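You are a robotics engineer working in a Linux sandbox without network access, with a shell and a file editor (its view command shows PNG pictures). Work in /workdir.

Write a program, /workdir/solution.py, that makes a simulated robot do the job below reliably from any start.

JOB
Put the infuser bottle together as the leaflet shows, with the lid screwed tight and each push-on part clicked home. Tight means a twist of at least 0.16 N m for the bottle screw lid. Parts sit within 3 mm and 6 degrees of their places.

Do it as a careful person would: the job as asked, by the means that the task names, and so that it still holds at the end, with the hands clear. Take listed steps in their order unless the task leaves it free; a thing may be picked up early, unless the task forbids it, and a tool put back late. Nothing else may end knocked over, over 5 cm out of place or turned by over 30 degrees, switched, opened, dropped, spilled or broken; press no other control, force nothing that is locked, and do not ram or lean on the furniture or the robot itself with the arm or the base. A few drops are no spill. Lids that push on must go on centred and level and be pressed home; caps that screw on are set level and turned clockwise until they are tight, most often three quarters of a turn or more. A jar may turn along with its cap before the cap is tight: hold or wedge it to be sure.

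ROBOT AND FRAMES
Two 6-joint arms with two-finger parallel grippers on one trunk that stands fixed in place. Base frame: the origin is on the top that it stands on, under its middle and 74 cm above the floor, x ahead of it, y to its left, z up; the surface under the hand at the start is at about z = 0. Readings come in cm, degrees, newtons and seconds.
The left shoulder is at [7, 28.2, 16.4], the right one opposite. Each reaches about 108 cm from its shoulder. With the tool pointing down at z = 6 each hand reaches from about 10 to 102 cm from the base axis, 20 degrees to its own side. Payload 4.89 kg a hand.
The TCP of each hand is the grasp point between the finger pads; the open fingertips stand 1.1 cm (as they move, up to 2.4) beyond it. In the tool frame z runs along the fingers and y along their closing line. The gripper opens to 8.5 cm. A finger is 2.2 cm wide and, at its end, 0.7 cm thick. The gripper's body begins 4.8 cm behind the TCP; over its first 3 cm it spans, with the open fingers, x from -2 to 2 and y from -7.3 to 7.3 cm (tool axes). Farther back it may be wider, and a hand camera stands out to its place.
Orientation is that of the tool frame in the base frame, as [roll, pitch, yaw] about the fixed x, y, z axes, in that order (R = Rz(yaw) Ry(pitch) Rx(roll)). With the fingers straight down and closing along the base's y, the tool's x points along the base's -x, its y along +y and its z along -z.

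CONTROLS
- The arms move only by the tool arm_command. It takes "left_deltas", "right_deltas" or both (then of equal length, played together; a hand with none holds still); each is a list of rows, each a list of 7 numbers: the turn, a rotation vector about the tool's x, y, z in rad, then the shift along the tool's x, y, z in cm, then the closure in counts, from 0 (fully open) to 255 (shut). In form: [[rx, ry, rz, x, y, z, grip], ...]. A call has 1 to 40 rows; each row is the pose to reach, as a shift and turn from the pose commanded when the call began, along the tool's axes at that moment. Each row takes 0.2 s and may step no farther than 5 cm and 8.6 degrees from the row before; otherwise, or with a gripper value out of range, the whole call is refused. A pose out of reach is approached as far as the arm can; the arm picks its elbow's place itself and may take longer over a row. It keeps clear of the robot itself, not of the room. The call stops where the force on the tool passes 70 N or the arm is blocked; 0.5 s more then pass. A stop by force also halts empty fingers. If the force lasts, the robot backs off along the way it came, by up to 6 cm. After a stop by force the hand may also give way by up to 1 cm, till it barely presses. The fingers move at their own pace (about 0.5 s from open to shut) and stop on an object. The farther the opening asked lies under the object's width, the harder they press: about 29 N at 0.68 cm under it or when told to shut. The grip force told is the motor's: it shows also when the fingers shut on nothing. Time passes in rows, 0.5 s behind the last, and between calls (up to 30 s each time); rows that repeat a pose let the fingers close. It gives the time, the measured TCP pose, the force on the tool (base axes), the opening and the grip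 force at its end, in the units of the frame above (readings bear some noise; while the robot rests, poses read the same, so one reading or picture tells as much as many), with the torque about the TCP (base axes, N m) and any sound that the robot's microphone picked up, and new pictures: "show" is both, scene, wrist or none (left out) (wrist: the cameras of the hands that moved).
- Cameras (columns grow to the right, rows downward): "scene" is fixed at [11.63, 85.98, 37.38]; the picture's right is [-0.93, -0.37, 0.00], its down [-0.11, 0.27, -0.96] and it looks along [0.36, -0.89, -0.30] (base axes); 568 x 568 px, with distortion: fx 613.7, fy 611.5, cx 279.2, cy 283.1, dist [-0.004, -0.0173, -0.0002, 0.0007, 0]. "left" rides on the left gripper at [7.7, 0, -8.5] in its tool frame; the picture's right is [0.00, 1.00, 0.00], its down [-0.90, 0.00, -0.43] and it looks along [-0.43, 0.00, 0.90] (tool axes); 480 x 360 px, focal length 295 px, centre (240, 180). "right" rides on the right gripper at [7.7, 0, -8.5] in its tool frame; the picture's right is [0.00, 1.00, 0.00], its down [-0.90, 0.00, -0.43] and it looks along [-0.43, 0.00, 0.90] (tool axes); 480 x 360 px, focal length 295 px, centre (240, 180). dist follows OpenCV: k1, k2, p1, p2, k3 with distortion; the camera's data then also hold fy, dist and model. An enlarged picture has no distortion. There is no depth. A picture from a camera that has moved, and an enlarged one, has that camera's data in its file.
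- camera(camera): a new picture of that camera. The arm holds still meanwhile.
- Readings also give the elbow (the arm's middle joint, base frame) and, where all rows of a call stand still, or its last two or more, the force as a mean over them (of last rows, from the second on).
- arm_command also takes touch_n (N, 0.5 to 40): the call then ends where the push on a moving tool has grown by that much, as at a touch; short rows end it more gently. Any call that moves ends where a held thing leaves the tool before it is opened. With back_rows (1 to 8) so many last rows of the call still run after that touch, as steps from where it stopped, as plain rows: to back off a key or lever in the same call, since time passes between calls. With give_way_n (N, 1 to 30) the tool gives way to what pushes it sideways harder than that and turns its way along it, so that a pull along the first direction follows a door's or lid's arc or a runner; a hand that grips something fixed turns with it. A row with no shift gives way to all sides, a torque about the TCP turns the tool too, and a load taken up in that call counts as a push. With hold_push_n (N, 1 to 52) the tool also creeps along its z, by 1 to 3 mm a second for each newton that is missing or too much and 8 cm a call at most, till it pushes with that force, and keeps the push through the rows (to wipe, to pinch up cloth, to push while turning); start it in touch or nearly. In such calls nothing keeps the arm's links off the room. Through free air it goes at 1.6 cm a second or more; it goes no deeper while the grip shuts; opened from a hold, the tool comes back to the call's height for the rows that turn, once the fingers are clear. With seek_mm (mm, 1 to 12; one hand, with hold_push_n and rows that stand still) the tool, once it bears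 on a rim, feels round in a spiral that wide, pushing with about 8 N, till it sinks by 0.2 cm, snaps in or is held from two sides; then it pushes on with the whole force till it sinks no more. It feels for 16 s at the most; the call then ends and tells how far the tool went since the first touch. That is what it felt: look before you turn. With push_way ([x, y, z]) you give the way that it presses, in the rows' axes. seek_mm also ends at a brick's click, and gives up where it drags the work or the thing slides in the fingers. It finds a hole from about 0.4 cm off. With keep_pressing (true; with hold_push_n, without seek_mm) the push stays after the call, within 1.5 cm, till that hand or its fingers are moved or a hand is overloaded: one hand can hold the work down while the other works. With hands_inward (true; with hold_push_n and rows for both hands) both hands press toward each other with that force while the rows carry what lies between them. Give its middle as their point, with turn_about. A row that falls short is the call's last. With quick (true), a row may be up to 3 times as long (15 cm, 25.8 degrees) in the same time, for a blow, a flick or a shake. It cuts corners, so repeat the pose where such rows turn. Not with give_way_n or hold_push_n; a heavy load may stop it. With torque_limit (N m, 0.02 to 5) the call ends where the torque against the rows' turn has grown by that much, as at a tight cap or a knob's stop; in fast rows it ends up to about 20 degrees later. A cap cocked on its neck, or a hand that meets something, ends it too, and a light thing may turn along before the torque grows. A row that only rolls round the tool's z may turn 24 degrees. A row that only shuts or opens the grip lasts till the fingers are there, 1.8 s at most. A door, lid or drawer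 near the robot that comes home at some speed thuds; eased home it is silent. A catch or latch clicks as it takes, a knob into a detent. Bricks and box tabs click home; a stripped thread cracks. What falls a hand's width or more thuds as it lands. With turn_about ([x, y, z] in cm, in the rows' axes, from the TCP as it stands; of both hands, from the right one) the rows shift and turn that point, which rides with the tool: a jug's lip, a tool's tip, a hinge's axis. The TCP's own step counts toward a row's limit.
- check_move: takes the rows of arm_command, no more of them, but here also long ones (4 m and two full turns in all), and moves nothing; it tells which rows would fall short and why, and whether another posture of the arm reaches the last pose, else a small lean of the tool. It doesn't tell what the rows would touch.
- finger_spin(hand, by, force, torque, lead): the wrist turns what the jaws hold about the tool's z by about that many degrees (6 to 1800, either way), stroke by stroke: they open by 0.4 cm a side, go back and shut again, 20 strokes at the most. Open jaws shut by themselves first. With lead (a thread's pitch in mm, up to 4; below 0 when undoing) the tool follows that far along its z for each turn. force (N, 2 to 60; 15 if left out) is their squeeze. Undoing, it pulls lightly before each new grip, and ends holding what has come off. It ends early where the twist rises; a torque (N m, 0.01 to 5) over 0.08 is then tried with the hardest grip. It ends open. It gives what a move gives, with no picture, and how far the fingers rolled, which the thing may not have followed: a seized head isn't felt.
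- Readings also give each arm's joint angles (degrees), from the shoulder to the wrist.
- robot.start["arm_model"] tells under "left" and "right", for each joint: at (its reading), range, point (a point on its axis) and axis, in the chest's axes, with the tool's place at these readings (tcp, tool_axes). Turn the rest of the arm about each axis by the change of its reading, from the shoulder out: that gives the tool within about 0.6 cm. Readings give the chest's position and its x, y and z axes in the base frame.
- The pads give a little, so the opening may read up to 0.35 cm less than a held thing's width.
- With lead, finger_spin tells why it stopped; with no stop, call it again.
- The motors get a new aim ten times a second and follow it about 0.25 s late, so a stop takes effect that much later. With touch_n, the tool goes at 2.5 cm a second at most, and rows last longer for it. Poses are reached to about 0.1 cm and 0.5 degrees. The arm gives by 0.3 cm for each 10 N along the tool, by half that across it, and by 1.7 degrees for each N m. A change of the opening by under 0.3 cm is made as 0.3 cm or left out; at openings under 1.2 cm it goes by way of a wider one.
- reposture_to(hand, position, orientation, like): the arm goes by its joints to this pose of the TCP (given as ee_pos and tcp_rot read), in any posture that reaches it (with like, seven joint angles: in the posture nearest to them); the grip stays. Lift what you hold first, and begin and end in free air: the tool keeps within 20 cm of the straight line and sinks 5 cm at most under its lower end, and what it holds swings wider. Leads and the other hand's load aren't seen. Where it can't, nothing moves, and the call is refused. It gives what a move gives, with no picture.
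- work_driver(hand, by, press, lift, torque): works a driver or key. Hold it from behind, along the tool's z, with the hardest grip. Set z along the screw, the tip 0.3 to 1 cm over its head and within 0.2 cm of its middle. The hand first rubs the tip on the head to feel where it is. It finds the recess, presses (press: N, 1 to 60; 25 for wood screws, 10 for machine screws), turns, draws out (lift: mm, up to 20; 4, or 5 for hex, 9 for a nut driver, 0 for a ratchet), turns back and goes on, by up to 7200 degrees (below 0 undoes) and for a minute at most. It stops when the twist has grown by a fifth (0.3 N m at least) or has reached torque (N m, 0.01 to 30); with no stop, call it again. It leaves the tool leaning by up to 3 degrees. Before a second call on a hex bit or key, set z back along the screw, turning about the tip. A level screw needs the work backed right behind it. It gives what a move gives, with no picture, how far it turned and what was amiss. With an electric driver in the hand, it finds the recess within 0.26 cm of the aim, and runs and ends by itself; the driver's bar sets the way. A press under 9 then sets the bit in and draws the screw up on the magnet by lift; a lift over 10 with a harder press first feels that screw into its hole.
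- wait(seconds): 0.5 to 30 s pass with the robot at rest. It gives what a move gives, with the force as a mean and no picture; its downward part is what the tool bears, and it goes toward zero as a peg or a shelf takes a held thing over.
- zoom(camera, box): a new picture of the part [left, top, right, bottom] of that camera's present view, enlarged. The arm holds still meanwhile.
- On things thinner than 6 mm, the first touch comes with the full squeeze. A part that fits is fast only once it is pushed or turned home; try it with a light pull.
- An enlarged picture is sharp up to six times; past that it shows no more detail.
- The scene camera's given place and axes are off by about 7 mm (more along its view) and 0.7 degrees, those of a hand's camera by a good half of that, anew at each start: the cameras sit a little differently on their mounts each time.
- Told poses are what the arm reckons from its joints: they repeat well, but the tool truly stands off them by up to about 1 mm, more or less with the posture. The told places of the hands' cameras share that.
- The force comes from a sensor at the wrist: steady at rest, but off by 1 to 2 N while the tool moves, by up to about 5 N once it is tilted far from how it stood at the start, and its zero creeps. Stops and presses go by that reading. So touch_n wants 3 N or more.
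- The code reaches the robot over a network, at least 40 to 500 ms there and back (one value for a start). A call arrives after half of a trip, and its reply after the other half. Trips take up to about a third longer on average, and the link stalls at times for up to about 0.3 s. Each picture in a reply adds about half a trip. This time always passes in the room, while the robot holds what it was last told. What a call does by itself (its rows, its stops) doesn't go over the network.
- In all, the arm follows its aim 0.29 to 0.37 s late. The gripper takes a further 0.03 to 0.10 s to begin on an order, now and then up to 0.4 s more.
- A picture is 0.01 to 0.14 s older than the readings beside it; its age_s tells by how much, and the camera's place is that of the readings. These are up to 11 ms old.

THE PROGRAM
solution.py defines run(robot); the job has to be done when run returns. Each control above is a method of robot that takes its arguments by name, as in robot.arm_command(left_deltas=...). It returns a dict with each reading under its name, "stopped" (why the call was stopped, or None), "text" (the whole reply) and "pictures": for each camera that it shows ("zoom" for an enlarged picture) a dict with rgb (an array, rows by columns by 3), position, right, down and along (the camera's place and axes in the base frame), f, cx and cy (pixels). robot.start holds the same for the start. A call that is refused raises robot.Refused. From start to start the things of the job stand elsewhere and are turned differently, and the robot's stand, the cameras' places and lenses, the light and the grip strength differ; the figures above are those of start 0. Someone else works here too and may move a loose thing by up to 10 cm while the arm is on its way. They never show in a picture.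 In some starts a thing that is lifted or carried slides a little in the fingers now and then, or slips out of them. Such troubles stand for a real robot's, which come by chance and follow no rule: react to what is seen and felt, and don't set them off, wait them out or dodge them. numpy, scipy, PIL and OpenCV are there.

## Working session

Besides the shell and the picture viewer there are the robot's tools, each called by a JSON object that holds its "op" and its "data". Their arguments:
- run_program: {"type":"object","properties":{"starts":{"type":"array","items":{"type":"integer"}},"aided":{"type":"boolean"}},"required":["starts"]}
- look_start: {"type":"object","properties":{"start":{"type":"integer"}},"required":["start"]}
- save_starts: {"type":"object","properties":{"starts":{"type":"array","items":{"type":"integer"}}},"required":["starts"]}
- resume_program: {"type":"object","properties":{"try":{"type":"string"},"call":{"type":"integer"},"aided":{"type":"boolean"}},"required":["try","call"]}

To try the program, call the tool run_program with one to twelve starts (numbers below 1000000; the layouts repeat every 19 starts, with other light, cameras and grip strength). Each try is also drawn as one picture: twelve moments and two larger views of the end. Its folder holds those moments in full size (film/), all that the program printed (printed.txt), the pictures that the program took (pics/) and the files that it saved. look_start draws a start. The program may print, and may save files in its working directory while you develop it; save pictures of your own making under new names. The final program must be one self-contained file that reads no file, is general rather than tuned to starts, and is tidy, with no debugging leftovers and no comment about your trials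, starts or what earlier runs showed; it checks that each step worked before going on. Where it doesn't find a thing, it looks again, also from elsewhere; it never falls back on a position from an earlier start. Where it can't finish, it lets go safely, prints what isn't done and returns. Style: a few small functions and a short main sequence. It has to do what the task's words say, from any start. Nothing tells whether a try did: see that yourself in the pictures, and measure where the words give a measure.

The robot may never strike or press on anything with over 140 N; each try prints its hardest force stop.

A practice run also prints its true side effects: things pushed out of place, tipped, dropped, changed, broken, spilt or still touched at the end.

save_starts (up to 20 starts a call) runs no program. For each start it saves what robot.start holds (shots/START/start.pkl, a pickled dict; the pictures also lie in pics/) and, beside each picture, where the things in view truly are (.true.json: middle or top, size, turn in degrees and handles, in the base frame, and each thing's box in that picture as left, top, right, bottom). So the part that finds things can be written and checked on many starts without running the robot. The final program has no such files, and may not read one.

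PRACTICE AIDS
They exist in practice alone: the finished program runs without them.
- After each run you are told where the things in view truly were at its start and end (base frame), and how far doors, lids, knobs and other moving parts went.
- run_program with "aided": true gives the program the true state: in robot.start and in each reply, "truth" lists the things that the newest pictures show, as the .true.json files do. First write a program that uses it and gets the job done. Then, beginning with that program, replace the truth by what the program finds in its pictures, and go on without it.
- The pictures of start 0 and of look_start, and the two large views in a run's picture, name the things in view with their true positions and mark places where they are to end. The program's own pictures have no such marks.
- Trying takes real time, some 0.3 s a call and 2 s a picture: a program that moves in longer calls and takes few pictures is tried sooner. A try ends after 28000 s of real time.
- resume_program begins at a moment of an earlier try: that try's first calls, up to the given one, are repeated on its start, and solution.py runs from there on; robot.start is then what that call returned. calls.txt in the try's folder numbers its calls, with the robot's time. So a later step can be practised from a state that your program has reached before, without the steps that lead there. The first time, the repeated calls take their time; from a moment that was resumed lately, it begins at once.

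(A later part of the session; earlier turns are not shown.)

{"op": "run_program", "data": {"starts": [57,58,59,60,61,62,63,64,65,66,67,68], "aided": false}}

```text
start 57: the program ran to its end; ended at 1132 s after 654 calls; force stops 0; side effects: none; picture: runs/039_start57/film.png
truly, at the start (base frame, cm): grip sleeve middle [47.1, 25.8, 3.4], turned -168.0 degrees; carry loop middle [29.0, 32.2, 2.0], turned -90.0 degrees; infuser basket middle [37.8, 38.6, 5.8], turned -131.0 degrees; ice stick middle [39.4, 4.9, 4.8], turned 3.0 degrees; seal ring middle [29.0, -8.0, 2.0], turned -90.0 degrees; bottle body middle [45.5, 6.7, 3.5], turned 65.0 degrees; ice stick stopper middle [42.8, -22.3, 1.9], turned -136.0 degrees; strainer middle [37.5, -8.0, 2.6], turned -90.0 degrees; bottle screw lid middle [48.2, -4.0, 3.3], turned -3.0 degrees; drinking spout middle [20.6, -13.9, 1.4], turned 101.0 degrees; spout cap middle [46.1, -17.6, 2.1], turned 38.0 degrees; yellow stock tumbler middle [68.5, 50.5, 4.5], turned 90.0 degrees; green stock tumbler middle [67.0, 59.0, 4.5], turned 90.0 degrees; blue stock tumbler middle [58.5, 57.5, 4.5], turned 90.0 degrees; purple stock tumbler middle [68.0, -42.5, 4.5], turned 90.0 degrees; bottle leaflet middle [64.5, 5.1, 13.3], turned -89.0 degrees
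truly, at the end (base frame, cm): grip sleeve middle [33.7, 3.9, 5.8], turned 161.0 degrees; carry loop middle [33.7, 2.4, 14.4], turned -90.0 degrees; infuser basket middle [33.8, 3.9, 12.7], turned 173.0 degrees; ice stick middle [33.8, 4.0, 12.1], turned 7.0 degrees; bottle body middle [33.7, 3.9, 8.8], turned -4.0 degrees; bottle screw lid middle [33.7, 3.9, 17.2], turned 165.0 degrees; drinking spout middle [33.7, 3.9, 20.3], turned 121.0 degrees; spout cap middle [33.7, 3.9, 21.0], turned 68.0 degrees; blue stock tumbler middle [58.5, 57.5, 4.5], turned 90.0 degrees; purple stock tumbler middle [68.0, -42.5, 4.5], turned 90.0 degrees; red stock tumbler middle [67.5, -51.0, 4.5], turned 90.0 degrees; yellow stock tumbler middle [68.5, 50.5, 4.5], turned 90.0 degrees; green stock tumbler middle [67.0, 59.0, 4.5], turned 90.0 degrees
the bottle is assembled

start 58: the program ran to its end; ended at 1341 s after 729 calls; force stops 0; side effects: none; picture: runs/039_start58/film.png
truly, at the start (base frame, cm): grip sleeve middle [27.6, 16.0, 3.4], turned 158.0 degrees; carry loop middle [19.0, 27.2, 2.0], turned -90.0 degrees; infuser basket middle [30.7, 43.8, 2.0], turned -168.0 degrees; ice stick middle [40.4, 10.7, 4.8], turned -111.0 degrees; seal ring middle [19.0, -13.0, 2.0], turned -90.0 degrees; bottle body middle [30.7, 0.9, 3.5], turned -130.0 degrees; ice stick stopper middle [37.7, -30.6, 1.9], turned -66.0 degrees; strainer middle [27.5, -13.0, 2.6], turned -90.0 degrees; bottle screw lid middle [36.6, -21.9, 3.3], turned -142.0 degrees; drinking spout middle [9.7, 8.1, 1.0], turned -130.0 degrees; spout cap middle [41.0, -0.4, 2.1], turned 136.0 degrees; bottle leaflet middle [54.2, 0.5, 13.3], turned -91.0 degrees; purple stock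 tumbler middle [58.0, -47.5, 4.5], turned 90.0 degrees; red stock tumbler middle [57.5, -56.0, 4.5], turned 90.0 degrees; yellow stock tumbler middle [58.5, 45.5, 4.5], turned 90.0 degrees; blue stock tumbler middle [48.5, 52.5, 4.5], turned 90.0 degrees
truly, at the end (base frame, cm): grip sleeve middle [23.6, -1.1, 5.8], turned 133.0 degrees; carry loop middle [23.7, -2.6, 14.4], turned -90.0 degrees; ice stick middle [23.5, -1.1, 12.1], turned -144.0 degrees; bottle body middle [23.7, -1.1, 8.8], turned 25.0 degrees; bottle screw lid middle [23.7, -1.1, 17.2], turned 43.0 degrees; drinking spout middle [23.7, -1.1, 20.3], turned 125.0 degrees; spout cap middle [23.7, -1.1, 21.0], turned 151.0 degrees; blue stock tumbler middle [48.5, 52.5, 4.5], turned 90.0 degrees; purple stock tumbler middle [58.0, -47.5, 4.5], turned 90.0 degrees; yellow stock tumbler middle [58.5, 45.5, 4.5], turned 90.0 degrees; green stock tumbler middle [57.0, 54.0, 4.5], turned 90.0 degrees; red stock tumbler middle [57.5, -56.0, 4.5], turned 90.0 degrees
the bottle is assembled

start 59: the program ran to its end; ended at 1124 s after 719 calls; force stops 0; side effects: none; picture: runs/039_start59/film.png
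truly, at the start (base frame, cm): grip sleeve middle [28.4, 21.4, 3.4], turned -37.0 degrees; carry loop middle [19.0, 32.2, 2.0], turned -90.0 degrees; infuser basket middle [49.0, 32.7, 2.0], turned -85.0 degrees; ice stick middle [40.3, 14.1, 4.8], turned 61.0 degrees; seal ring middle [19.0, -8.0, 2.0], turned -90.0 degrees; bottle body middle [39.2, 22.6, 3.5], turned 163.0 degrees; ice stick stopper middle [30.4, -19.8, 1.9], turned 143.0 degrees; strainer middle [27.5, -8.0, 2.6], turned -90.0 degrees; bottle screw lid middle [38.8, 7.5, 3.3], turned 59.0 degrees; drinking spout middle [10.7, -1.2, 1.4], turned -156.0 degrees; spout cap middle [40.3, -5.4, 2.1], turned 171.0 degrees; yellow stock tumbler middle [58.5, 50.5, 4.5], turned 90.0 degrees; bottle leaflet middle [54.8, 4.0, 13.3], turned -90.0 degrees; green stock tumbler middle [57.0, 59.0, 4.5], turned 90.0 degrees; blue stock tumbler middle [48.5, 57.5, 4.5], turned 90.0 degrees; purple stock tumbler middle [58.0, -42.5, 4.5], turned 90.0 degrees
truly, at the end (base frame, cm): grip sleeve middle [23.5, 4.0, 5.8], turned -70.0 degrees; carry loop middle [23.5, 2.6, 14.4], turned -90.0 degrees; infuser basket middle [23.5, 4.1, 12.7], turned -36.0 degrees; bottle body middle [23.5, 4.1, 8.8], turned 34.0 degrees; bottle screw lid middle [23.5, 4.0, 17.2], turned -145.0 degrees; drinking spout middle [23.5, 4.0, 20.3], turned -170.0 degrees; spout cap middle [23.5, 4.0, 21.0], turned -174.0 degrees; purple stock tumbler middle [58.0, -42.5, 4.5], turned 90.0 degrees; blue stock tumbler middle [48.5, 57.5, 4.5], turned 90.0 degrees; red stock tumbler middle [57.5, -51.0, 4.5], turned 90.0 degrees; yellow stock tumbler middle [58.5, 50.5, 4.5], turned 90.0 degrees; green stock tumbler middle [57.0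, 59.0, 4.5], turned 90.0 degrees; bottle leaflet middle [54.8, 4.0, 13.3], turned -90.0 degrees
the bottle is assembled

start 60: the program ran to its end; ended at 986 s after 693 calls; force stops 0; side effects: none; picture: runs/039_start60/film.png
truly, at the start (base frame, cm): grip sleeve middle [20.6, -0.3, 3.4], turned 175.0 degrees; carry loop middle [19.0, 17.2, 2.0], turned -90.0 degrees; infuser basket middle [34.6, 24.3, 5.8], turned -124.0 degrees; ice stick middle [35.5, -10.8, 4.8], turned -114.0 degrees; seal ring middle [19.0, -23.0, 2.0], turned -90.0 degrees; bottle body middle [34.0, 5.3, 3.5], turned 0.0 degrees; ice stick stopper middle [35.4, -37.0, 1.9], turned 18.0 degrees; strainer middle [27.5, -23.0, 2.6], turned -90.0 degrees; bottle screw lid middle [38.6, -20.3, 3.3], turned -180.0 degrees; drinking spout middle [12.7, -23.1, 2.3], turned 66.0 degrees; spout cap middle [32.4, -30.3, 2.1], turned 124.0 degrees; bottle leaflet middle [54.3, -7.2, 13.3], turned -91.0 degrees; purple stock tumbler middle [58.0, -57.5, 4.5], turned 90.0 degrees; red stock tumbler middle [57.5, -66.0, 4.5], turned 90.0 degrees; bottle work board middle [27.5, -11.0, 1.1], turned -90.0 degrees; bottle boot middle [23.5, -11.0, 2.1], turned -90.0 degrees
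truly, at the end (base frame, cm): grip sleeve middle [23.6, -11.0, 5.8], turned -177.0 degrees; carry loop middle [23.6, -12.5, 14.4], turned -91.0 degrees; infuser basket middle [23.6, -11.1, 12.7], turned -170.0 degrees; ice stick middle [23.7, -11.0, 12.1], turned -95.0 degrees; bottle body middle [23.6, -11.0, 8.8], turned 4.0 degrees; ice stick stopper middle [23.7, -11.0, 16.4], turned 78.0 degrees; strainer middle [23.6, -11.1, 17.9], turned -60.0 degrees; bottle screw lid middle [23.6, -11.0, 17.2], turned -15.0 degrees; drinking spout middle [23.6, -11.0, 20.3], turned 88.0 degrees; spout cap middle [23.6, -11.0, 21.0], turned 169.0 degrees; blue stock tumbler middle [48.5, 42.5, 4.5], turned 90.0 degrees; green stock tumbler middle [57.0, 44.0, 4.5], turned 90.0 degrees; yellow stock tumbler middle [58.5, 35.5, 4.5], turned 90.0 degrees; purple stock tumbler middle [58.0, -57.5, 4.5], turned 90.0 degrees; red stock tumbler middle [57.5, -66.0, 4.5], turned 90.0 degrees; bottle leaflet middle [54.4, -7.2, 13.3], turned -91.0 degrees
the bottle is assembled

start 61: the program ran to its end; ended at 1079 s after 638 calls; force stops 0; side effects: none; picture: runs/039_start61/film.png
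truly, at the start (base frame, cm): grip sleeve middle [32.9, 26.5, 3.4], turned -81.0 degrees; carry loop middle [24.0, 32.2, 2.0], turned -90.0 degrees; infuser basket middle [44.4, 29.4, 5.8], turned 116.0 degrees; ice stick middle [39.6, -1.1, 4.8], turned -165.0 degrees; seal ring middle [24.0, -8.0, 2.0], turned -90.0 degrees; bottle body middle [43.4, 11.2, 3.5], turned -18.0 degrees; ice stick stopper middle [38.5, -27.9, 1.9], turned -142.0 degrees; strainer middle [32.5, -8.0, 2.6], turned -90.0 degrees; bottle screw lid middle [43.0, -13.0, 3.3], turned 165.0 degrees; drinking spout middle [24.1, -25.4, 2.3], turned -156.0 degrees; spout cap middle [30.2, -13.4, 2.1], turned 147.0 degrees; bottle leaflet middle [59.8, 4.0, 13.3], turned -90.0 degrees; purple stock tumbler middle [63.0, -42.5, 4.5], turned 90.0 degrees; yellow stock tumbler middle [63.5, 50.5, 4.5], turned 90.0 degrees; red stock tumbler middle [62.5, -51.0, 4.5], turned 90.0 degrees; green stock tumbler middle [62.0, 59.0, 4.5], turned 90.0 degrees
truly, at the end (base frame, cm): grip sleeve middle [32.9, 26.5, 3.4], turned -81.0 degrees; carry loop middle [24.0, 32.2, 2.0], turned -90.0 degrees; infuser basket middle [44.4, 29.4, 5.8], turned 116.0 degrees; ice stick middle [39.6, -1.1, 4.8], turned -165.0 degrees; bottle body middle [36.1, 37.2, 8.8], turned -129.0 degrees; ice stick stopper middle [38.5, -27.9, 1.9], turned -142.0 degrees; strainer middle [32.5, -8.0, 2.6], turned -90.0 degrees; bottle screw lid middle [43.0, -13.0, 3.3], turned 165.0 degrees; spout cap middle [30.2, -13.4, 2.1], turned 147.0 degrees; bottle boot middle [36.1, 37.2, 2.1], turned 130.0 degrees; purple stock tumbler middle [63.0, -42.5, 4.5], turned 90.0 degrees; red stock tumbler middle [62.5, -51.0, 4.5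], turned 90.0 degrees; yellow stock tumbler middle [63.5, 50.5, 4.5], turned 90.0 degrees; green stock tumbler middle [62.0, 59.0, 4.5], turned 90.0 degrees
the left arm was held up: stopped in row 3 (left hand): the held thing left the tool; the commanded pose is now the measured one
the bottle is not where it was
the bottle is not where it was
the bottle is not where it was
the bottle is not where it was
the bottle is not where it was
the bottle is not where it was
the body could not be fitted; not fitted: body, sleeve, carry loop, basket, ice stick, stopper, strainer, seal ring, lid, spout, cap

start 62: the program ran to its end; ended at 1170 s after 772 calls; force stops 0; side effects: none; picture: runs/039_start62/film.png
truly, at the start (base frame, cm): grip sleeve middle [29.6, 11.9, 3.4], turned 113.0 degrees; carry loop middle [24.0, 22.2, 2.0], turned -90.0 degrees; infuser basket middle [43.2, 26.1, 5.8], turned -121.0 degrees; ice stick middle [35.0, -6.6, 4.8], turned -21.0 degrees; seal ring middle [24.0, -18.0, 2.0], turned -90.0 degrees; bottle body middle [39.4, 14.6, 3.5], turned -124.0 degrees; ice stick stopper middle [40.9, -29.1, 1.9], turned 81.0 degrees; strainer middle [32.5, -18.0, 2.6], turned -90.0 degrees; bottle screw lid middle [42.5, -10.5, 3.3], turned 65.0 degrees; drinking spout middle [27.1, -35.9, 2.3], turned -110.0 degrees; spout cap middle [29.1, -12.5, 2.1], turned 172.0 degrees; bottle leaflet middle [59.0, -3.5, 13.3], turned -91.0 degrees; purple stock tumbler middle [63.0, -52.5, 4.5], turned 90.0 degrees; red stock tumbler middle [62.5, -61.0, 4.5], turned 90.0 degrees; yellow stock tumbler middle [63.5, 40.5, 4.5], turned 90.0 degrees
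truly, at the end (base frame, cm): grip sleeve middle [28.6, -6.2, 5.8], turned 86.0 degrees; carry loop middle [28.7, -7.7, 14.4], turned -89.0 degrees; infuser basket middle [28.7, -6.2, 12.7], turned -166.0 degrees; ice stick middle [28.8, -6.1, 12.1], turned -15.0 degrees; bottle body middle [28.6, -6.2, 8.8], turned 159.0 degrees; bottle screw lid middle [28.6, -6.2, 17.2], turned -148.0 degrees; drinking spout middle [28.6, -6.2, 20.3], turned -41.0 degrees; spout cap middle [28.6, -6.2, 21.0], turned -159.0 degrees; blue stock tumbler middle [53.5, 47.5, 4.5], turned 90.0 degrees; green stock tumbler middle [62.0, 49.0, 4.5], turned 90.0 degrees; yellow stock tumbler middle [63.5, 40.5, 4.5], turned 90.0 degrees; purple stock tumbler middle [63.0, -52.5, 4.5], turned 90.0 degrees; red stock tumbler middle [62.5, -61.0, 4.5], turned 90.0 degrees
the body slipped out of the fingers
the bottle is assembled

start 63: the program ran to its end; ended at 936 s after 676 calls; force stops 0; side effects: none; picture: runs/039_start63/film.png
truly, at the start (base frame, cm): grip sleeve middle [43.0, 6.3, 3.4], turned -159.0 degrees; carry loop middle [24.0, 32.2, 2.0], turned -90.0 degrees; infuser basket middle [42.0, 33.0, 5.8], turned 7.0 degrees; ice stick middle [43.9, 18.6, 4.8], turned -143.0 degrees; seal ring middle [24.0, -8.0, 2.0], turned -90.0 degrees; bottle body middle [38.2, 22.0, 3.5], turned -166.0 degrees; ice stick stopper middle [35.3, -36.3, 0.9], turned -155.0 degrees; strainer middle [32.5, -8.0, 2.6], turned -90.0 degrees; bottle screw lid middle [34.2, -15.2, 3.3], turned -108.0 degrees; spout cap middle [42.7, -14.8, 2.1], turned 166.0 degrees; bottle leaflet middle [58.8, 0.1, 13.3], turned -90.0 degrees; purple stock tumbler middle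 [63.0, -42.5, 4.5], turned 90.0 degrees; red stock tumbler middle [62.5, -51.0, 4.5], turned 90.0 degrees; bottle work board middle [32.5, 4.0, 1.1], turned -90.0 degrees; bottle boot middle [28.5, 4.0, 2.1], turned -90.0 degrees
truly, at the end (base frame, cm): grip sleeve middle [28.6, 3.8, 5.8], turned 180.0 degrees; carry loop middle [28.6, 2.3, 14.4], turned -90.0 degrees; infuser basket middle [28.6, 3.8, 12.7], turned -39.0 degrees; ice stick middle [28.6, 3.8, 12.1], turned -179.0 degrees; bottle body middle [28.6, 3.8, 8.8], turned 179.0 degrees; bottle screw lid middle [28.6, 3.8, 17.2], turned 96.0 degrees; drinking spout middle [28.6, 3.8, 20.3], turned 160.0 degrees; spout cap middle [28.6, 3.8, 21.0], turned -164.0 degrees; purple stock tumbler middle [63.0, -42.5, 4.5], turned 90.0 degrees; red stock tumbler middle [62.5, -51.0, 4.5], turned 90.0 degrees; yellow stock tumbler middle [63.5, 50.5, 4.5], turned 90.0 degrees
the bottle is assembled

start 64: the program ran to its end; ended at 1118 s after 650 calls; force stops 0; side effects: none; picture: runs/039_start64/film.png
truly, at the start (base frame, cm): grip sleeve middle [25.3, -20.6, 3.4], turned 101.0 degrees; carry loop middle [19.0, 27.2, 2.0], turned -90.0 degrees; infuser basket middle [30.0, 33.2, 5.8], turned -46.0 degrees; ice stick middle [25.2, 20.1, 4.8], turned 103.0 degrees; seal ring middle [19.0, -13.0, 2.0], turned -90.0 degrees; bottle body middle [38.3, 4.9, 3.5], turned 92.0 degrees; ice stick stopper middle [31.2, -38.6, 1.9], turned 67.0 degrees; strainer middle [27.5, -13.0, 2.6], turned -90.0 degrees; bottle screw lid middle [34.7, -11.2, 3.3], turned 167.0 degrees; drinking spout middle [13.0, -8.4, 2.3], turned 173.0 degrees; spout cap middle [34.0, -23.1, 2.1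], turned -131.0 degrees; bottle leaflet middle [54.8, -1.0, 13.3], turned -90.0 degrees; purple stock tumbler middle [58.0, -47.5, 4.5], turned 90.0 degrees; red stock tumbler middle [57.5, -56.0, 4.5], turned 90.0 degrees; bottle work board middle [27.5, -1.0, 1.1], turned -90.0 degrees; bottle boot middle [23.5, -1.0, 2.1], turned -90.0 degrees
truly, at the end (base frame, cm): grip sleeve middle [23.7, -0.9, 5.8], turned 135.0 degrees; carry loop middle [23.6, -2.4, 14.4], turned -89.0 degrees; infuser basket middle [23.6, -0.9, 12.7], turned -105.0 degrees; ice stick middle [23.7, -0.8, 12.1], turned 77.0 degrees; bottle body middle [23.6, -0.9, 8.8], turned 170.0 degrees; bottle screw lid middle [23.6, -0.9, 17.2], turned -42.0 degrees; drinking spout middle [23.6, -0.9, 20.3], turned 176.0 degrees; spout cap middle [23.6, -0.9, 21.0], turned -87.0 degrees; purple stock tumbler middle [58.0, -47.5, 4.5], turned 90.0 degrees; red stock tumbler middle [57.5, -56.0, 4.5], turned 90.0 degrees
the bottle is assembled

start 65: the program ran to its end; ended at 1194 s after 796 calls; force stops 0; side effects: none; picture: runs/039_start65/film.png
truly, at the start (base frame, cm): grip sleeve middle [41.9, -5.5, 3.4], turned 39.0 degrees; carry loop middle [24.0, 22.2, 2.0], turned -90.0 degrees; infuser basket middle [34.9, 29.1, 5.8], turned 109.0 degrees; ice stick middle [36.0, 5.8, 4.8], turned -132.0 degrees; seal ring middle [24.0, -18.0, 2.0], turned -90.0 degrees; bottle body middle [45.4, 14.3, 3.5], turned -90.0 degrees; ice stick stopper middle [41.7, -30.5, 1.9], turned -173.0 degrees; strainer middle [32.5, -18.0, 2.6], turned -90.0 degrees; bottle screw lid middle [40.8, -21.8, 3.3], turned 20.0 degrees; drinking spout middle [14.3, -23.5,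 1.4], turned -87.0 degrees; spout cap middle [33.9, -25.8, 2.1], turned -18.0 degrees; bottle leaflet middle [59.8, -6.0, 13.3], turned -90.0 degrees; purple stock tumbler middle [63.0, -52.5, 4.5], turned 90.0 degrees; bottle work board middle [32.5, -6.0, 1.1], turned -90.0 degrees; red stock tumbler middle [62.5, -61.0, 4.5], turned 90.0 degrees; bottle boot middle [28.5, -6.0, 2.1], turned -90.0 degrees
truly, at the end (base frame, cm): grip sleeve middle [28.5, -6.1, 5.8], turned 23.0 degrees; carry loop middle [28.5, -7.6, 14.4], turned -90.0 degrees; infuser basket middle [28.5, -6.2, 12.7], turned 65.0 degrees; ice stick middle [28.5, -6.2, 12.1], turned -146.0 degrees; bottle body middle [28.6, -6.1, 8.8], turned 50.0 degrees; bottle screw lid middle [28.6, -6.1, 17.2], turned -130.0 degrees; drinking spout middle [28.6, -6.1, 20.3], turned -26.0 degrees; spout cap middle [28.6, -6.1, 21.0], turned 14.0 degrees; purple stock tumbler middle [63.0, -52.5, 4.5], turned 90.0 degrees; red stock tumbler middle [62.5, -61.0, 4.5], turned 90.0 degrees; bottle leaflet middle [59.8, -6.0, 13.3], turned -90.0 degrees
the body slipped out of the fingers
the ice stick slipped out of the fingers
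the bottle is assembled

start 66: the program ran to its end; ended at 1204 s after 690 calls; force stops 0; side effects: none; picture: runs/039_start66/film.png
truly, at the start (base frame, cm): grip sleeve middle [29.2, 24.5, 3.4], turned 59.0 degrees; carry loop middle [19.0, 32.2, 2.0], turned -90.0 degrees; infuser basket middle [24.3, 41.7, 5.8], turned -27.0 degrees; ice stick middle [36.4, -17.0, 4.8], turned 23.0 degrees; seal ring middle [19.0, -8.0, 2.0], turned -90.0 degrees; bottle body middle [40.4, 0.1, 3.5], turned 150.0 degrees; ice stick stopper middle [34.6, -22.6, 1.9], turned 161.0 degrees; strainer middle [27.5, -8.0, 2.6], turned -90.0 degrees; bottle screw lid middle [39.1, 11.5, 3.3], turned 93.0 degrees; drinking spout middle [17.5, 3.1, 2.3], turned 109.0 degrees; spout cap middle [23.6, -13.2, 2.1], turned 101.0 degrees; bottle leaflet middle [54.8, 4.0, 13.3], turned -90.0 degrees; yellow stock tumbler middle [58.5, 50.5, 4.5], turned 90.0 degrees; blue stock tumbler middle [48.5, 57.5, 4.5], turned 90.0 degrees; green stock tumbler middle [57.0, 59.0, 4.5], turned 90.0 degrees; purple stock tumbler middle [58.0, -42.5, 4.5], turned 90.0 degrees
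truly, at the end (base frame, cm): grip sleeve middle [23.5, 4.0, 5.8], turned 13.0 degrees; carry loop middle [23.5, 2.5, 14.4], turned -89.0 degrees; infuser basket middle [23.5, 4.1, 12.7], turned -117.0 degrees; bottle body middle [23.5, 4.0, 8.8], turned -168.0 degrees; bottle screw lid middle [23.5, 4.0, 17.2], turned -147.0 degrees; drinking spout middle [23.5, 4.0, 20.3], turned -135.0 degrees; spout cap middle [23.5, 4.0, 21.0], turned 117.0 degrees; purple stock tumbler middle [58.0, -42.5, 4.5], turned 90.0 degrees; blue stock tumbler middle [48.5, 57.5, 4.5], turned 90.0 degrees; red stock tumbler middle [57.5, -51.0, 4.5], turned 90.0 degrees; yellow stock tumbler middle [58.5, 50.5, 4.5], turned 90.0 degrees; green stock tumbler middle [57.0, 59.0, 4.5], turned 90.0 degrees; bottle leaflet middle [54.8, 4.0, 13.3], turned -90.0 degrees
the bottle is assembled

start 67: the program ran to its end; ended at 820 s after 617 calls; force stops 0; side effects: none; picture: runs/039_start67/film.png
truly, at the start (base frame, cm): grip sleeve middle [32.0, 10.9, 3.4], turned -156.0 degrees; carry loop middle [24.0, 22.2, 2.0], turned -90.0 degrees; infuser basket middle [31.8, 26.9, 5.8], turned -99.0 degrees; ice stick middle [44.7, -0.6, 4.8], turned 112.0 degrees; seal ring middle [24.0, -18.0, 2.0], turned -90.0 degrees; bottle body middle [41.0, 15.0, 8.4], turned -90.0 degrees; ice stick stopper middle [38.6, -33.2, 1.9], turned -101.0 degrees; strainer middle [32.5, -18.0, 2.6], turned -90.0 degrees; bottle screw lid middle [38.4, -1.1, 3.3], turned 70.0 degrees; drinking spout middle [18.8, -21.6, 2.3], turned 60.0 degrees; spout cap middle [31.5, -26.7, 2.1], turned 47.0 degrees; bottle leaflet middle [59.8, -6.0, 13.3], turned -90.0 degrees;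 purple stock tumbler middle [63.0, -52.5, 4.5], turned 90.0 degrees; red stock tumbler middle [62.5, -61.0, 4.5], turned 90.0 degrees; bottle work board middle [32.5, -6.0, 1.1], turned -90.0 degrees; bottle boot middle [28.5, -6.0, 2.1], turned -90.0 degrees
truly, at the end (base frame, cm): grip sleeve middle [28.7, -5.9, 5.8], turned -176.0 degrees; carry loop middle [28.7, -7.4, 14.4], turned -90.0 degrees; infuser basket middle [28.7, -5.8, 12.7], turned -144.0 degrees; ice stick middle [28.8, -5.8, 12.1], turned 107.0 degrees; bottle body middle [28.6, -5.9, 8.8], turned -122.0 degrees; bottle screw lid middle [28.6, -5.9, 17.2], turned -156.0 degrees; drinking spout middle [28.6, -5.9, 20.3], turned 80.0 degrees; spout cap middle [28.6, -5.9, 21.0], turned 77.0 degrees; yellow stock tumbler middle [63.5, 40.5, 4.5], turned 90.0 degrees; purple stock tumbler middle [63.0, -52.5, 4.5], turned 90.0 degrees; red stock tumbler middle [62.5, -61.0, 4.5], turned 90.0 degrees; bottle leaflet middle [59.8, -6.0, 13.3], turned -90.0 degrees
the bottle is assembled

start 68: the program ran to its end; ended at 1113 s after 755 calls; force stops 0; side effects: none; picture: runs/039_start68/film.png
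truly, at the start (base frame, cm): grip sleeve middle [48.7, -4.1, 3.4], turned -178.0 degrees; carry loop middle [29.0, 32.2, 2.0], turned -90.0 degrees; infuser basket middle [45.5, 34.5, 5.8], turned 38.0 degrees; ice stick middle [52.1, -11.3, 4.8], turned 20.0 degrees; seal ring middle [29.0, -8.0, 2.0], turned -90.0 degrees; bottle body middle [32.5, 12.8, 3.5], turned 141.0 degrees; ice stick stopper middle [49.4, -20.9, 1.9], turned -174.0 degrees; strainer middle [37.5, -8.0, 2.6], turned -90.0 degrees; bottle screw lid middle [50.0, 6.2, 3.3], turned 62.0 degrees; drinking spout middle [26.9, -13.3, 2.3], turned -46.0 degrees; spout cap middle [35.5, -14.8, 2.1], turned 105.0 degrees; bottle leaflet middle [64.8, 4.0, 13.3], turned -90.0 degrees; purple stock tumbler middle [68.0, -42.5, 4.5], turned 90.0 degrees; red stock tumbler middle [67.5, -51.0, 4.5], turned 90.0 degrees; bottle work board middle [37.5, 4.0, 1.1], turned -90.0 degrees; bottle boot middle [33.5, 4.0, 2.1], turned -90.0 degrees
truly, at the end (base frame, cm): grip sleeve middle [33.7, 4.0, 5.8], turned -156.0 degrees; carry loop middle [33.7, 2.5, 14.4], turned -90.0 degrees; infuser basket middle [33.7, 4.0, 12.7], turned -8.0 degrees; ice stick middle [33.8, 4.1, 12.1], turned 58.0 degrees; bottle body middle [33.7, 4.0, 8.8], turned -172.0 degrees; bottle screw lid middle [33.7, 4.0, 17.2], turned -162.0 degrees; drinking spout middle [33.7, 4.0, 20.3], turned -25.0 degrees; spout cap middle [33.7, 4.0, 21.0], turned 120.0 degrees; blue stock tumbler middle [58.5, 57.5, 4.5], turned 90.0 degrees; purple stock tumbler middle [68.0, -42.5, 4.5], turned 90.0 degrees; red stock tumbler middle [67.5, -51.0, 4.5], turned 90.0 degrees; yellow stock tumbler middle [68.5, 50.5, 4.5], turned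 90.0 degrees; green stock tumbler middle [67.0, 59.0, 4.5], turned 90.0 degrees
the basket slipped out of the fingers
no hand can get at the cap
the bottle is assembled
```

```bash
cd /workdir; grep -v "check:\|'grip': 8.5\|cand\|fit approach" runs/039_start61/log.txt | cut -c1-230 | head -90
```

```text
[32 28s]  handle -89.5 true None
[32 28s] = identify boot [29.1   4.03  1.98] tilt 1.3 -> True
[32 28s] = identify body [44.15 11.17  3.54] tilt 91.2 -> True
[70 92s]  handle -89.5 true None
[70 92s] mount left [ 8.02  0.24 -8.08]
[70 92s] mount right [ 7.86  0.   -8.1 ]
[70 92s]  > approach body
[76 132s]   = identify body [43.43 11.23  3.52] tilt 88.8 -> True
[78 132s]   = plan_grasp body [43.43 11.23  3.52] tilt 88.8 -> ('left', (180, -35, 10.5), 'w 5.20')
[84 144s]  > pick body left
[88 152s]     l {'touch_n': 4} p [44.65 14.79  4.66] tip 2.82 w 6.32 F [2.1, -0.5, -1.3] Mz -0.14 j6 68.5  
[92 157s]     l {'grip': 4.2, 'gf': 26.2} p [44.68 14.75  4.74] tip 2.65 w 5.21 F [1.4, -0.3, -1.2] Mz -0.09 j6 68.5  
[93 159s]  > put_down body left
[97 170s]    fit check_load body [24] score 0.40 moved [-0.02  0.02  0.  ] [38.01 37.28  9.99] tilt 0.0
[97 170s]    fit check_load body [24] score 0.40 moved [-0.02  0.02  0.  ] [38.01 37.28  9.99] tilt 0.0
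[97 170s]    fit check_load body [24] score 0.41 moved [ 0.    0.07 -0.01] [38.03 37.33  9.98] tilt 0.7
[97 170s]   = check_load body [38.03 37.26  9.98] tilt 0.3 -> 
[101 177s]     l {'touch_n': 4} p [38.37 38.37 12.23] tip 10.14 w 5.21 F [1.3, -1.2, -2.2] Mz -0.11 j6 -160.2 stopped in row 12 (left hand): the force on the tool changed 
[102 179s]     l {'grip': 5.1, 'gf': 1.8} p [38.36 38.38 12.22] tip 10.13 w 5.21 F [1.4, -1.1, -3.2] Mz -0.16 j6 -160.2  
[103 180s]     l {'grip': 5.5, 'gf': 0.0} p [38.36 38.38 12.21] tip 10.18 w 5.48 F [1.5, -1.1, -3.2] Mz -0.15 j6 -160.2  
[104 182s]     l {'grip': 6.3, 'gf': 0.1} p [38.36 38.38 12.21] tip 10.36 w 6.29 F [1.4, -0.8, -2.6] Mz -0.14 j6 -160.2  
[106 184s] = mount body [38.   37.22  8.47] tilt 0.4 -> False
[106 184s]  > approach body
[108 184s]   = plan_grasp body [38.   37.22  8.47] tilt 0.4 -> ('left', (30, 0, 10.5), 'w 4.45')
[114 195s]  > pick body left
[118 201s]     l {'touch_n': 4} p [37.96 37.37 16.53] tip 14.54 w 5.67 F [0.9, 0.2, 0.6] Mz 0.01 j6 13.6  
[122 206s]     l {'grip': 3.43, 'gf': 27.5} p [37.98 37.36 16.51] tip 14.30 w 4.48 F [0.0, -0.9, -0.1] Mz 0.0 j6 13.6  
[123 207s]  > carry_over body left
[132 215s]   fit locate_bottle boot [27, 28, 29] score 0.60 moved [0.01 0.   0.01] [28.5   4.01  2.09] tilt 0.0
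[132 215s]   fit locate_bottle boot [27, 28, 29] score 0.60 moved [0.01 0.   0.01] [28.5   4.01  2.09] tilt 0.0
[132 215s]   fit locate_bottle boot [27, 28, 29] score 0.60 moved [0. 0. 0.] [28.5   4.01  2.09] tilt 0.0
[133 215s]    fit check_load body [30] score 0.49 moved [-0. -0.  0.] [28.47  4.02 13.03] tilt 0.1
[133 215s]    fit check_load body [30] score 0.48 moved [-0.   -0.01 -0.  ] [28.47  4.02 13.02] tilt 0.1
[133 215s]    fit check_load body [30] score 0.49 moved [-0.01  0.    0.02] [28.46  4.03 13.05] tilt 0.1
[133 215s]   = check_load body [28.47  4.03 13.03] tilt 0.0 -> 
[136 220s]  > lower body left
[138 226s]     l {'touch_n': 4} p [28.5   3.97 17.03] tip 14.82 w 4.48 F [0.7, 0.5, 0.9] Mz 0.01 j6 11.6 stopped in row 21 (left hand): the force on the tool changed 
[139 229s]    l {'hold_push_n': 14} p [28.55  3.95 16.99] tip 14.78 w 4.48 F [0.5, -0.1, 12.3] Mz -0.01 j6 11.6  
[140 231s]    l {'hold_push_n': 22} p [28.63  3.85 16.57] tip 14.36 w 4.48 F [0.8, 1.3, 18.4] Mz 0.02 j6 11.6  
[141 234s]    l {'grip': 5.23, 'gf': 0.1} p [28.63  3.83 16.65] tip 14.58 w 5.29 F [1.1, 0.7, 0.0] Mz 0.02 j6 11.6  
[141 234s]  > press body left
[145 239s]     l {'grip': 3.4, 'gf': 0.0} p [28.63  3.79 21.66] tip 19.31 w 3.35 F [0.9, 0.1, -0.3] Mz -0.01 j6 11.6  
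[149 247s]     l {'touch_n': 4} p [28.44  4.   18.77] tip 16.43 w 3.4 F [0.9, 0.8, 1.2] Mz 0.01 j6 11.9 stopped in row 22 (left hand): the force on the tool changed 
[150 250s]     l {'hold_push_n': 14} p [28.51  3.94 18.71] tip 16.37 w 3.43 F [0.1, 0.6, 13.2] Mz 0.0 j6 11.8  
[151 252s]     l {'hold_push_n': 22} p [28.52  3.89 18.56] tip 16.23 w 3.51 F [0.0, 1.7, 22.1] Mz 0.01 j6 12.0  snap
[152 253s]    l {} p [28.45  3.99 20.93] tip 18.59 w 3.4 F [0.9, -0.4, 0.1] Mz -0.01 j6 11.9 stopped in row 3 (left hand): the held thing left the tool;  
[152 253s] ! mount the left arm was held up: stopped in row 3 (left hand): the held thing left the tool; the commanded pose is now the measured one
[152 253s] > recover body
[182 280s]   handle -90.0 true None
[182 280s]  > search body
[188 326s]   = identify body [28.59  3.95  8.4 ] tilt 1.8 -> True
[194 340s]   = identify body [28.62  3.86  8.42] tilt 0.9 -> True
[194 340s]  > approach body
[196 340s]   = plan_grasp body [28.62  3.86  8.42] tilt 0.9 -> ('left', (330, 0, 10.5), 'w 4.45')
[202 346s]  > pick body left
[206 353s]     l {'touch_n': 4} p [28.59  3.9  16.58] tip 14.60 w 5.72 F [-0.3, 0.1, 0.2] Mz 0.02 j6 11.5  
[210 358s]     l {'grip': 3.43, 'gf': 28.3} p [28.56  3.9  16.68] tip 14.47 w 4.48 F [1.3, 0.4, 0.3] Mz 0.03 j6 11.7  
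[213 362s]  > carry_over body left
[222 366s]   fit locate_bottle boot [45, 46, 47] score 0.02 moved [0.07 0.03 0.  ] [28.57  4.04  2.08] tilt 0.0
[222 366s]   fit locate_bottle boot [45, 46, 47] score 0.05 moved [ 0.99 -0.28  0.  ] [29.49  3.74  2.08] tilt 0.0
[222 366s]   fit locate_bottle boot [45, 46, 47] score 0.05 moved [ 0.01 -0.    0.  ] [29.5   3.73  2.08] tilt 0.0
[222 366s]  ! carry_over the bottle is not where it was
[222 366s] ! mount the bottle is not where it was
[222 366s] > recover body
[222 366s]  > put_down body left
[225 374s]    fit check_load body [48] score 0.39 moved [-0.01  0.02 -0.08] [35.89 37.26  9.95] tilt 0.2
[225 374s]    fit check_load body [48] score 0.47 moved [-0.01 -0.    0.3 ] [35.9  37.24 10.33] tilt 0.1
[225 374s]    fit check_load body [48] score 0.47 moved [-0.01 -0.02  0.32] [35.9  37.22 10.35] tilt 0.2
[225 374s]   = check_load body [35.9  37.24 10.33] tilt 0.1 -> 
[229 381s]     l {'touch_n': 4} p [35.97 37.26 16.67] tip 14.46 w 4.48 F [-0.2, -0.1, 0.7] Mz 0.02 j6 72.5 stopped in row 9 (left hand): the force on the tool changed  
[230 383s]     l {'grip': 4.37, 'gf': 2.5} p [35.97 37.26 16.66] tip 14.45 w 4.48 F [0.0, -0.1, 0.1] Mz 0.02 j6 72.5  
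[231 384s]     l {'grip': 4.77, 'gf': 0.0} p [35.97 37.26 16.66] tip 14.49 w 4.75 F [0.2, 0.0, -0.1] Mz 0.01 j6 72.5  
[232 386s]     l {'grip': 5.67, 'gf': 0.0} p [35.97 37.26 16.66] tip 14.66 w 5.64 F [-0.1, -0.2, 0.2] Mz 0.02 j6 72.5  
[265 418s]   handle -90.0 true None
[265 418s]  > search body
[271 461s]   = identify body [35.9  37.37  8.57] tilt 1.1 -> True
[277 474s]   = identify body [36.05 37.13  8.42] tilt 3.0 -> True
[277 474s]  > approach body
[279 474s]   = plan_grasp body [36.05 37.13  8.42] tilt 3.0 -> ('left', (30, 0, 10.5), 'w 4.45')
[285 484s]  > pick body left
[289 491s]     l {'touch_n': 4} p [35.98 37.2  16.93] tip 14.95 w 5.72 F [0.5, 0.1, 0.6] Mz 0.04 j6 13.1  
[291 493s]     l {'grip': 3.43, 'gf': 28.0} p [35.97 37.2  16.95] tip 14.74 w 4.48 F [0.6, 0.3, 1.0] Mz 0.02 j6 12.6  
[294 497s]  > carry_over body left
[303 505s]   fit locate_bottle boot [63, 64, 65] score 0.03 moved [-0.02 -0.01 -0.  ] [28.48  4.    2.08] tilt 0.0
[303 505s]   fit locate_bottle boot [63, 64, 65] score 0.06 moved [ 0.71 -0.35  0.  ] [29.21  3.66  2.08] tilt 0.0
[303 505s]   fit locate_bottle boot [63, 64, 65] score 0.06 moved [ 0.  0. -0.] [29.22  3.66  2.08] tilt 0.0
[303 505s]  ! carry_over the bottle is not where it was
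[303 505s] ! mount the bottle is not where it was
[303 505s] > recover body
[303 505s]  > put_down body left
```

View /workdir/runs/039_start61/film.png

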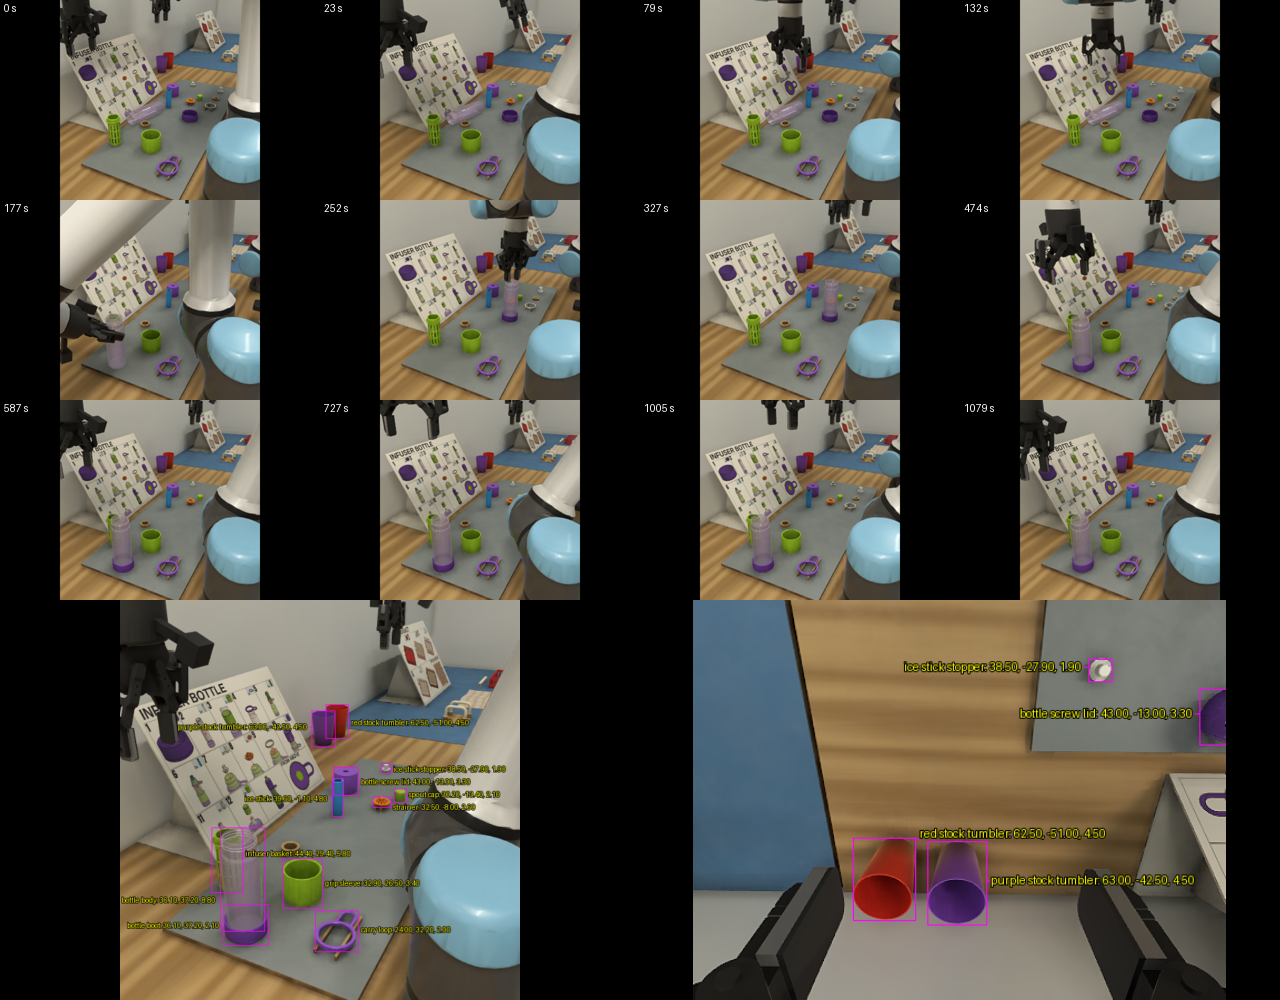

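```bash
cd /workdir; for d in runs/039_start*; do echo "== $d"; grep -h "STICK off\|  *! \|^\[[0-9 ]*s\] ! \|END\|left the tool" $d/log.txt | cut -c1-170 | head -12; grep -h "handle" $d/log.txt | tail -2; done 2>&1 | grep -v "^--" | head -130
```

```text
== runs/039_start57
[346 599s] STICK off 0.06
[654 1132s] END cpu 124
[646 1117s] > align_handle
[652 1126s]  handle -89.5 true None
== runs/039_start58
[361 651s] STICK off 0.11
[729 1340s] END cpu 135
[721 1325s] > align_handle
[727 1334s]  handle -90.5 true None
== runs/039_start59
[418 663s] STICK off 0.12
[719 1124s] END cpu 124
[711 1111s] > align_handle
[717 1119s]  handle -90.0 true None
== runs/039_start60
[331 461s] STICK off 0.14
[693 986s] END cpu 128
[685 975s] > align_handle
[691 981s]  handle -90.5 true None
== runs/039_start61
[152 253s]    l {} p [28.45  3.99 20.93] tip 18.59 w 3.4 F [0.9, -0.4, 0.1] Mz -0.01 j6 11.9 stopped in row 3 (left hand): the held thing left the tool;  
[152 253s] ! mount the left arm was held up: stopped in row 3 (left hand): the held thing left the tool; the commanded pose is now the measured one
[222 366s]  ! carry_over the bottle is not where it was
[222 366s] ! mount the bottle is not where it was
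[303 505s]  ! carry_over the bottle is not where it was
[303 505s] ! mount the bottle is not where it was
[386 644s]  ! carry_over the bottle is not where it was
[386 644s] ! mount the bottle is not where it was
[466 780s]  ! carry_over the bottle is not where it was
[466 780s] ! mount the bottle is not where it was
[543 910s]  ! carry_over the bottle is not where it was
[543 910s] ! mount the bottle is not where it was
[507 827s]   handle -89.5 true None
[585 964s]   handle -90.0 true None
== runs/039_start62
[97 175s]     l {} p [40.25 14.81  7.69] tip 5.44 w 4.23 F [1.1, 0.9, 1.3] Mz 0.09 j6 -1.4 stopped in row 14 (left hand): the held thing left the tool; 
[97 175s]  ! put_down the body slipped out of the fingers
[97 175s] ! mount the body slipped out of the fingers
[405 615s] STICK off 0.07
[772 1170s] END cpu 216
[764 1158s] > align_handle
[770 1165s]  handle -89.5 true None
== runs/039_start63
[346 454s] STICK off 0.07
[676 936s] END cpu 127
[668 924s] > align_handle
[674 931s]  handle -90.5 true None
== runs/039_start64
[345 590s] STICK off 0.01
[650 1118s] END cpu 107
[642 1104s] > align_handle
[648 1112s]  handle -88.5 true None
== runs/039_start65
[97 171s]     l {} p [40.85 16.87 22.71] tip 20.47 w 4.25 F [-2.0, 1.1, -1.8] Mz -0.09 j6 158.4 stopped in row 38 (left hand): the held thing left the tool; thud
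[97 171s]  ! put_down the body slipped out of the fingers
[97 171s] ! mount the body slipped out of the fingers
[370 564s]     l {} p [35.97  5.81 14.59] tip 12.15 w 1.75 F [0.2, 0.4, -0.6] Mz -0.02 j6 3.8 stopped in row 3 (left hand): the held thing left the tool;  
[370 564s]  ! pick the ice stick slipped out of the fingers
[370 564s] ! mount the ice stick slipped out of the fingers
[458 702s] STICK off 0.07
[796 1194s] END cpu 209
[788 1182s] > align_handle
[794 1189s]  handle -90.0 true None
== runs/039_start66
[358 617s] STICK off 0.13
[690 1204s] END cpu 125
[682 1189s] > align_handle
[688 1198s]  handle -89.0 true None
== runs/039_start67
[308 399s] STICK off 0.04
[617 820s] END cpu 117
[609 808s] > align_handle
[615 815s]  handle -89.5 true None
== runs/039_start68
[264 388s]     l {} p [46.44 24.19 26.53] tip 24.13 w 2.67 F [0.4, 0.2, 0.4] Mz -0.02 j6 20.8 stopped in row 7 (left hand): the held thing left the tool;  thud
[264 388s]  ! carry_over the basket slipped out of the fingers
[264 388s] ! mount the basket slipped out of the fingers
[406 597s] STICK off 0.11
[662 978s]   ! plan_grasp no hand can get at the cap
[662 978s]  ! approach no hand can get at the cap
[662 978s] ! mount no hand can get at the cap
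[755 1113s] END cpu 175
[747 1101s] > align_handle
[753 1108s]  handle -90.0 true None
```

```bash
cd /workdir; grep -v "'grip': 8.5\|fit approach" runs/039_start68/log.txt | cut -c1-200 | awk '/approach cap/{f=1} f' | head -70
```

```text
[662 978s]  > approach cap
[662 978s]   ! plan_grasp no hand can get at the cap
[662 978s]  ! approach no hand can get at the cap
[662 978s] ! mount no hand can get at the cap
[662 978s] > recover cap
[694 1014s]  = identify cap [ 35.48 -14.77   2.18] tilt 2.7 -> True
[694 1014s]  > search cap
[700 1034s]    cand cap score 0.67 lik 0.88 [ 35.51 -14.76   2.04] tilt 0.8
[700 1034s]    cand cap score 0.35 lik 0.30 [35.09  4.99  2.13] tilt 1.6
[700 1034s]    cand cap score 0.64 lik 0.36 [35.27  4.35  2.2 ] tilt 3.7
[700 1034s]    cand cap score 0.56 lik 0.88 [ 35.51 -14.77   1.85] tilt 179.2
[700 1034s]    cand cap score 0.47 lik 0.82 [ 35.52 -14.76   1.85] tilt 96.1
[700 1034s]    cand cap score 0.48 lik 0.83 [ 35.47 -14.78   2.01] tilt 91.0
[700 1034s]    cand cap score 0.45 lik 0.81 [ 35.55 -14.77   2.02] tilt 92.0
[700 1034s]    cand cap score 0.45 lik 0.81 [ 35.51 -14.76   2.  ] tilt 92.6
[700 1034s]    cand cap score 0.31 lik 0.34 [35.18  4.87  2.11] tilt 178.5
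[700 1034s]    cand cap score 0.48 lik 0.37 [35.32  4.95  1.92] tilt 87.6
[700 1034s]    cand cap score 0.46 lik 0.36 [35.32  5.14  1.95] tilt 92.2
[700 1034s]   = identify cap [ 35.51 -14.76   2.04] tilt 0.8 -> True
[706 1051s]    cand cap score 0.67 lik 0.95 [ 35.5  -14.77   2.12] tilt 0.1
[706 1051s]    cand cap score 0.52 lik 0.94 [ 35.5  -14.77   1.91] tilt 179.8
[706 1051s]   = identify cap [ 35.5  -14.77   2.12] tilt 0.1 -> True
[706 1051s]  > approach cap
[708 1051s]   = plan_grasp cap [ 35.5  -14.77   2.12] tilt 0.1 -> ('right', (30, 0, np.float64(1.14)), 'w 2.30')
[714 1058s]  > pick cap right
[718 1063s]     r {'touch_n': 4} p [ 35.51 -14.74   4.6 ] tip 2.27 w 3.51 F [-0.6, 1.1, -0.1] Mz 0.03 j6 -6.9  
[722 1068s]     r {'grip': 1.3, 'gf': 26.7} p [ 35.47 -14.81   4.62] tip 2.19 w 2.24 F [-0.7, 1.5, 0.2] Mz 0.02 j6 -6.5  
[725 1072s]  > carry_over cap right
[734 1080s]   fit locate_bottle spout [126, 127, 128] score 0.53 moved [-0.06 -0.03  0.  ] [33.63  4.02 20.25] tilt 0.0
[734 1080s]   fit locate_bottle spout [126, 127, 128] score 0.54 moved [-0.06 -0.03  0.  ] [33.63  4.02 20.25] tilt 0.0
[734 1080s]   fit locate_bottle spout [126, 127, 128] score 0.54 moved [0. 0. 0.] [33.63  4.02 20.25] tilt 0.0
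[735 1080s]    fit check_load cap [129] score 0.71 moved [0.07 0.02 0.04] [33.8   4.04 24.98] tilt 0.2
[735 1080s]    fit check_load cap [129] score 0.70 moved [0.06 0.02 0.04] [33.8   4.04 24.98] tilt 0.2
[735 1080s]    fit check_load cap [129] score 0.70 moved [ 0.08  0.04 -0.  ] [33.82  4.06 24.94] tilt 0.1
[735 1080s]   = check_load cap [33.74  4.02 24.94] tilt 0.3 -> 
[738 1084s]  > lower cap right
[742 1093s]     r {'touch_n': 4} p [33.67  3.99 23.66] tip 21.23 w 2.24 F [-1.6, 1.2, 0.9] Mz 0.02 j6 -0.2 stopped in row 20 (right hand): the force on the tool change 
[743 1095s]    r {'hold_push_n': 14} p [33.7   4.03 23.48] tip 21.05 w 2.24 F [-2.2, 1.0, 15.0] Mz 0.01 j6 -0.2  snap
[744 1097s]    r {'grip': 3.1, 'gf': 0.1} p [33.7   4.03 23.5 ] tip 21.13 w 3.16 F [-1.1, 1.6, -0.3] Mz 0.01 j6 -0.2  
[747 1101s] = mount cap [33.73  4.1  20.94] tilt 0.7 -> True
[747 1101s] > align_handle
[753 1108s]  fit locate_bottle lid [130, 131] score 0.48 moved [ 0.08  0.04 -0.02] [33.63  4.03 17.12] tilt 0.0
[753 1108s]  fit locate_bottle lid [130, 131] score 0.48 moved [ 0.08  0.04 -0.02] [33.63  4.03 17.12] tilt 0.0
[753 1108s]  fit locate_bottle lid [130, 131] score 0.49 moved [ 0.    0.   -0.01] [33.64  4.03 17.11] tilt 0.0
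[753 1108s]  handle -90.0 true None
[755 1113s] END cpu 175
```

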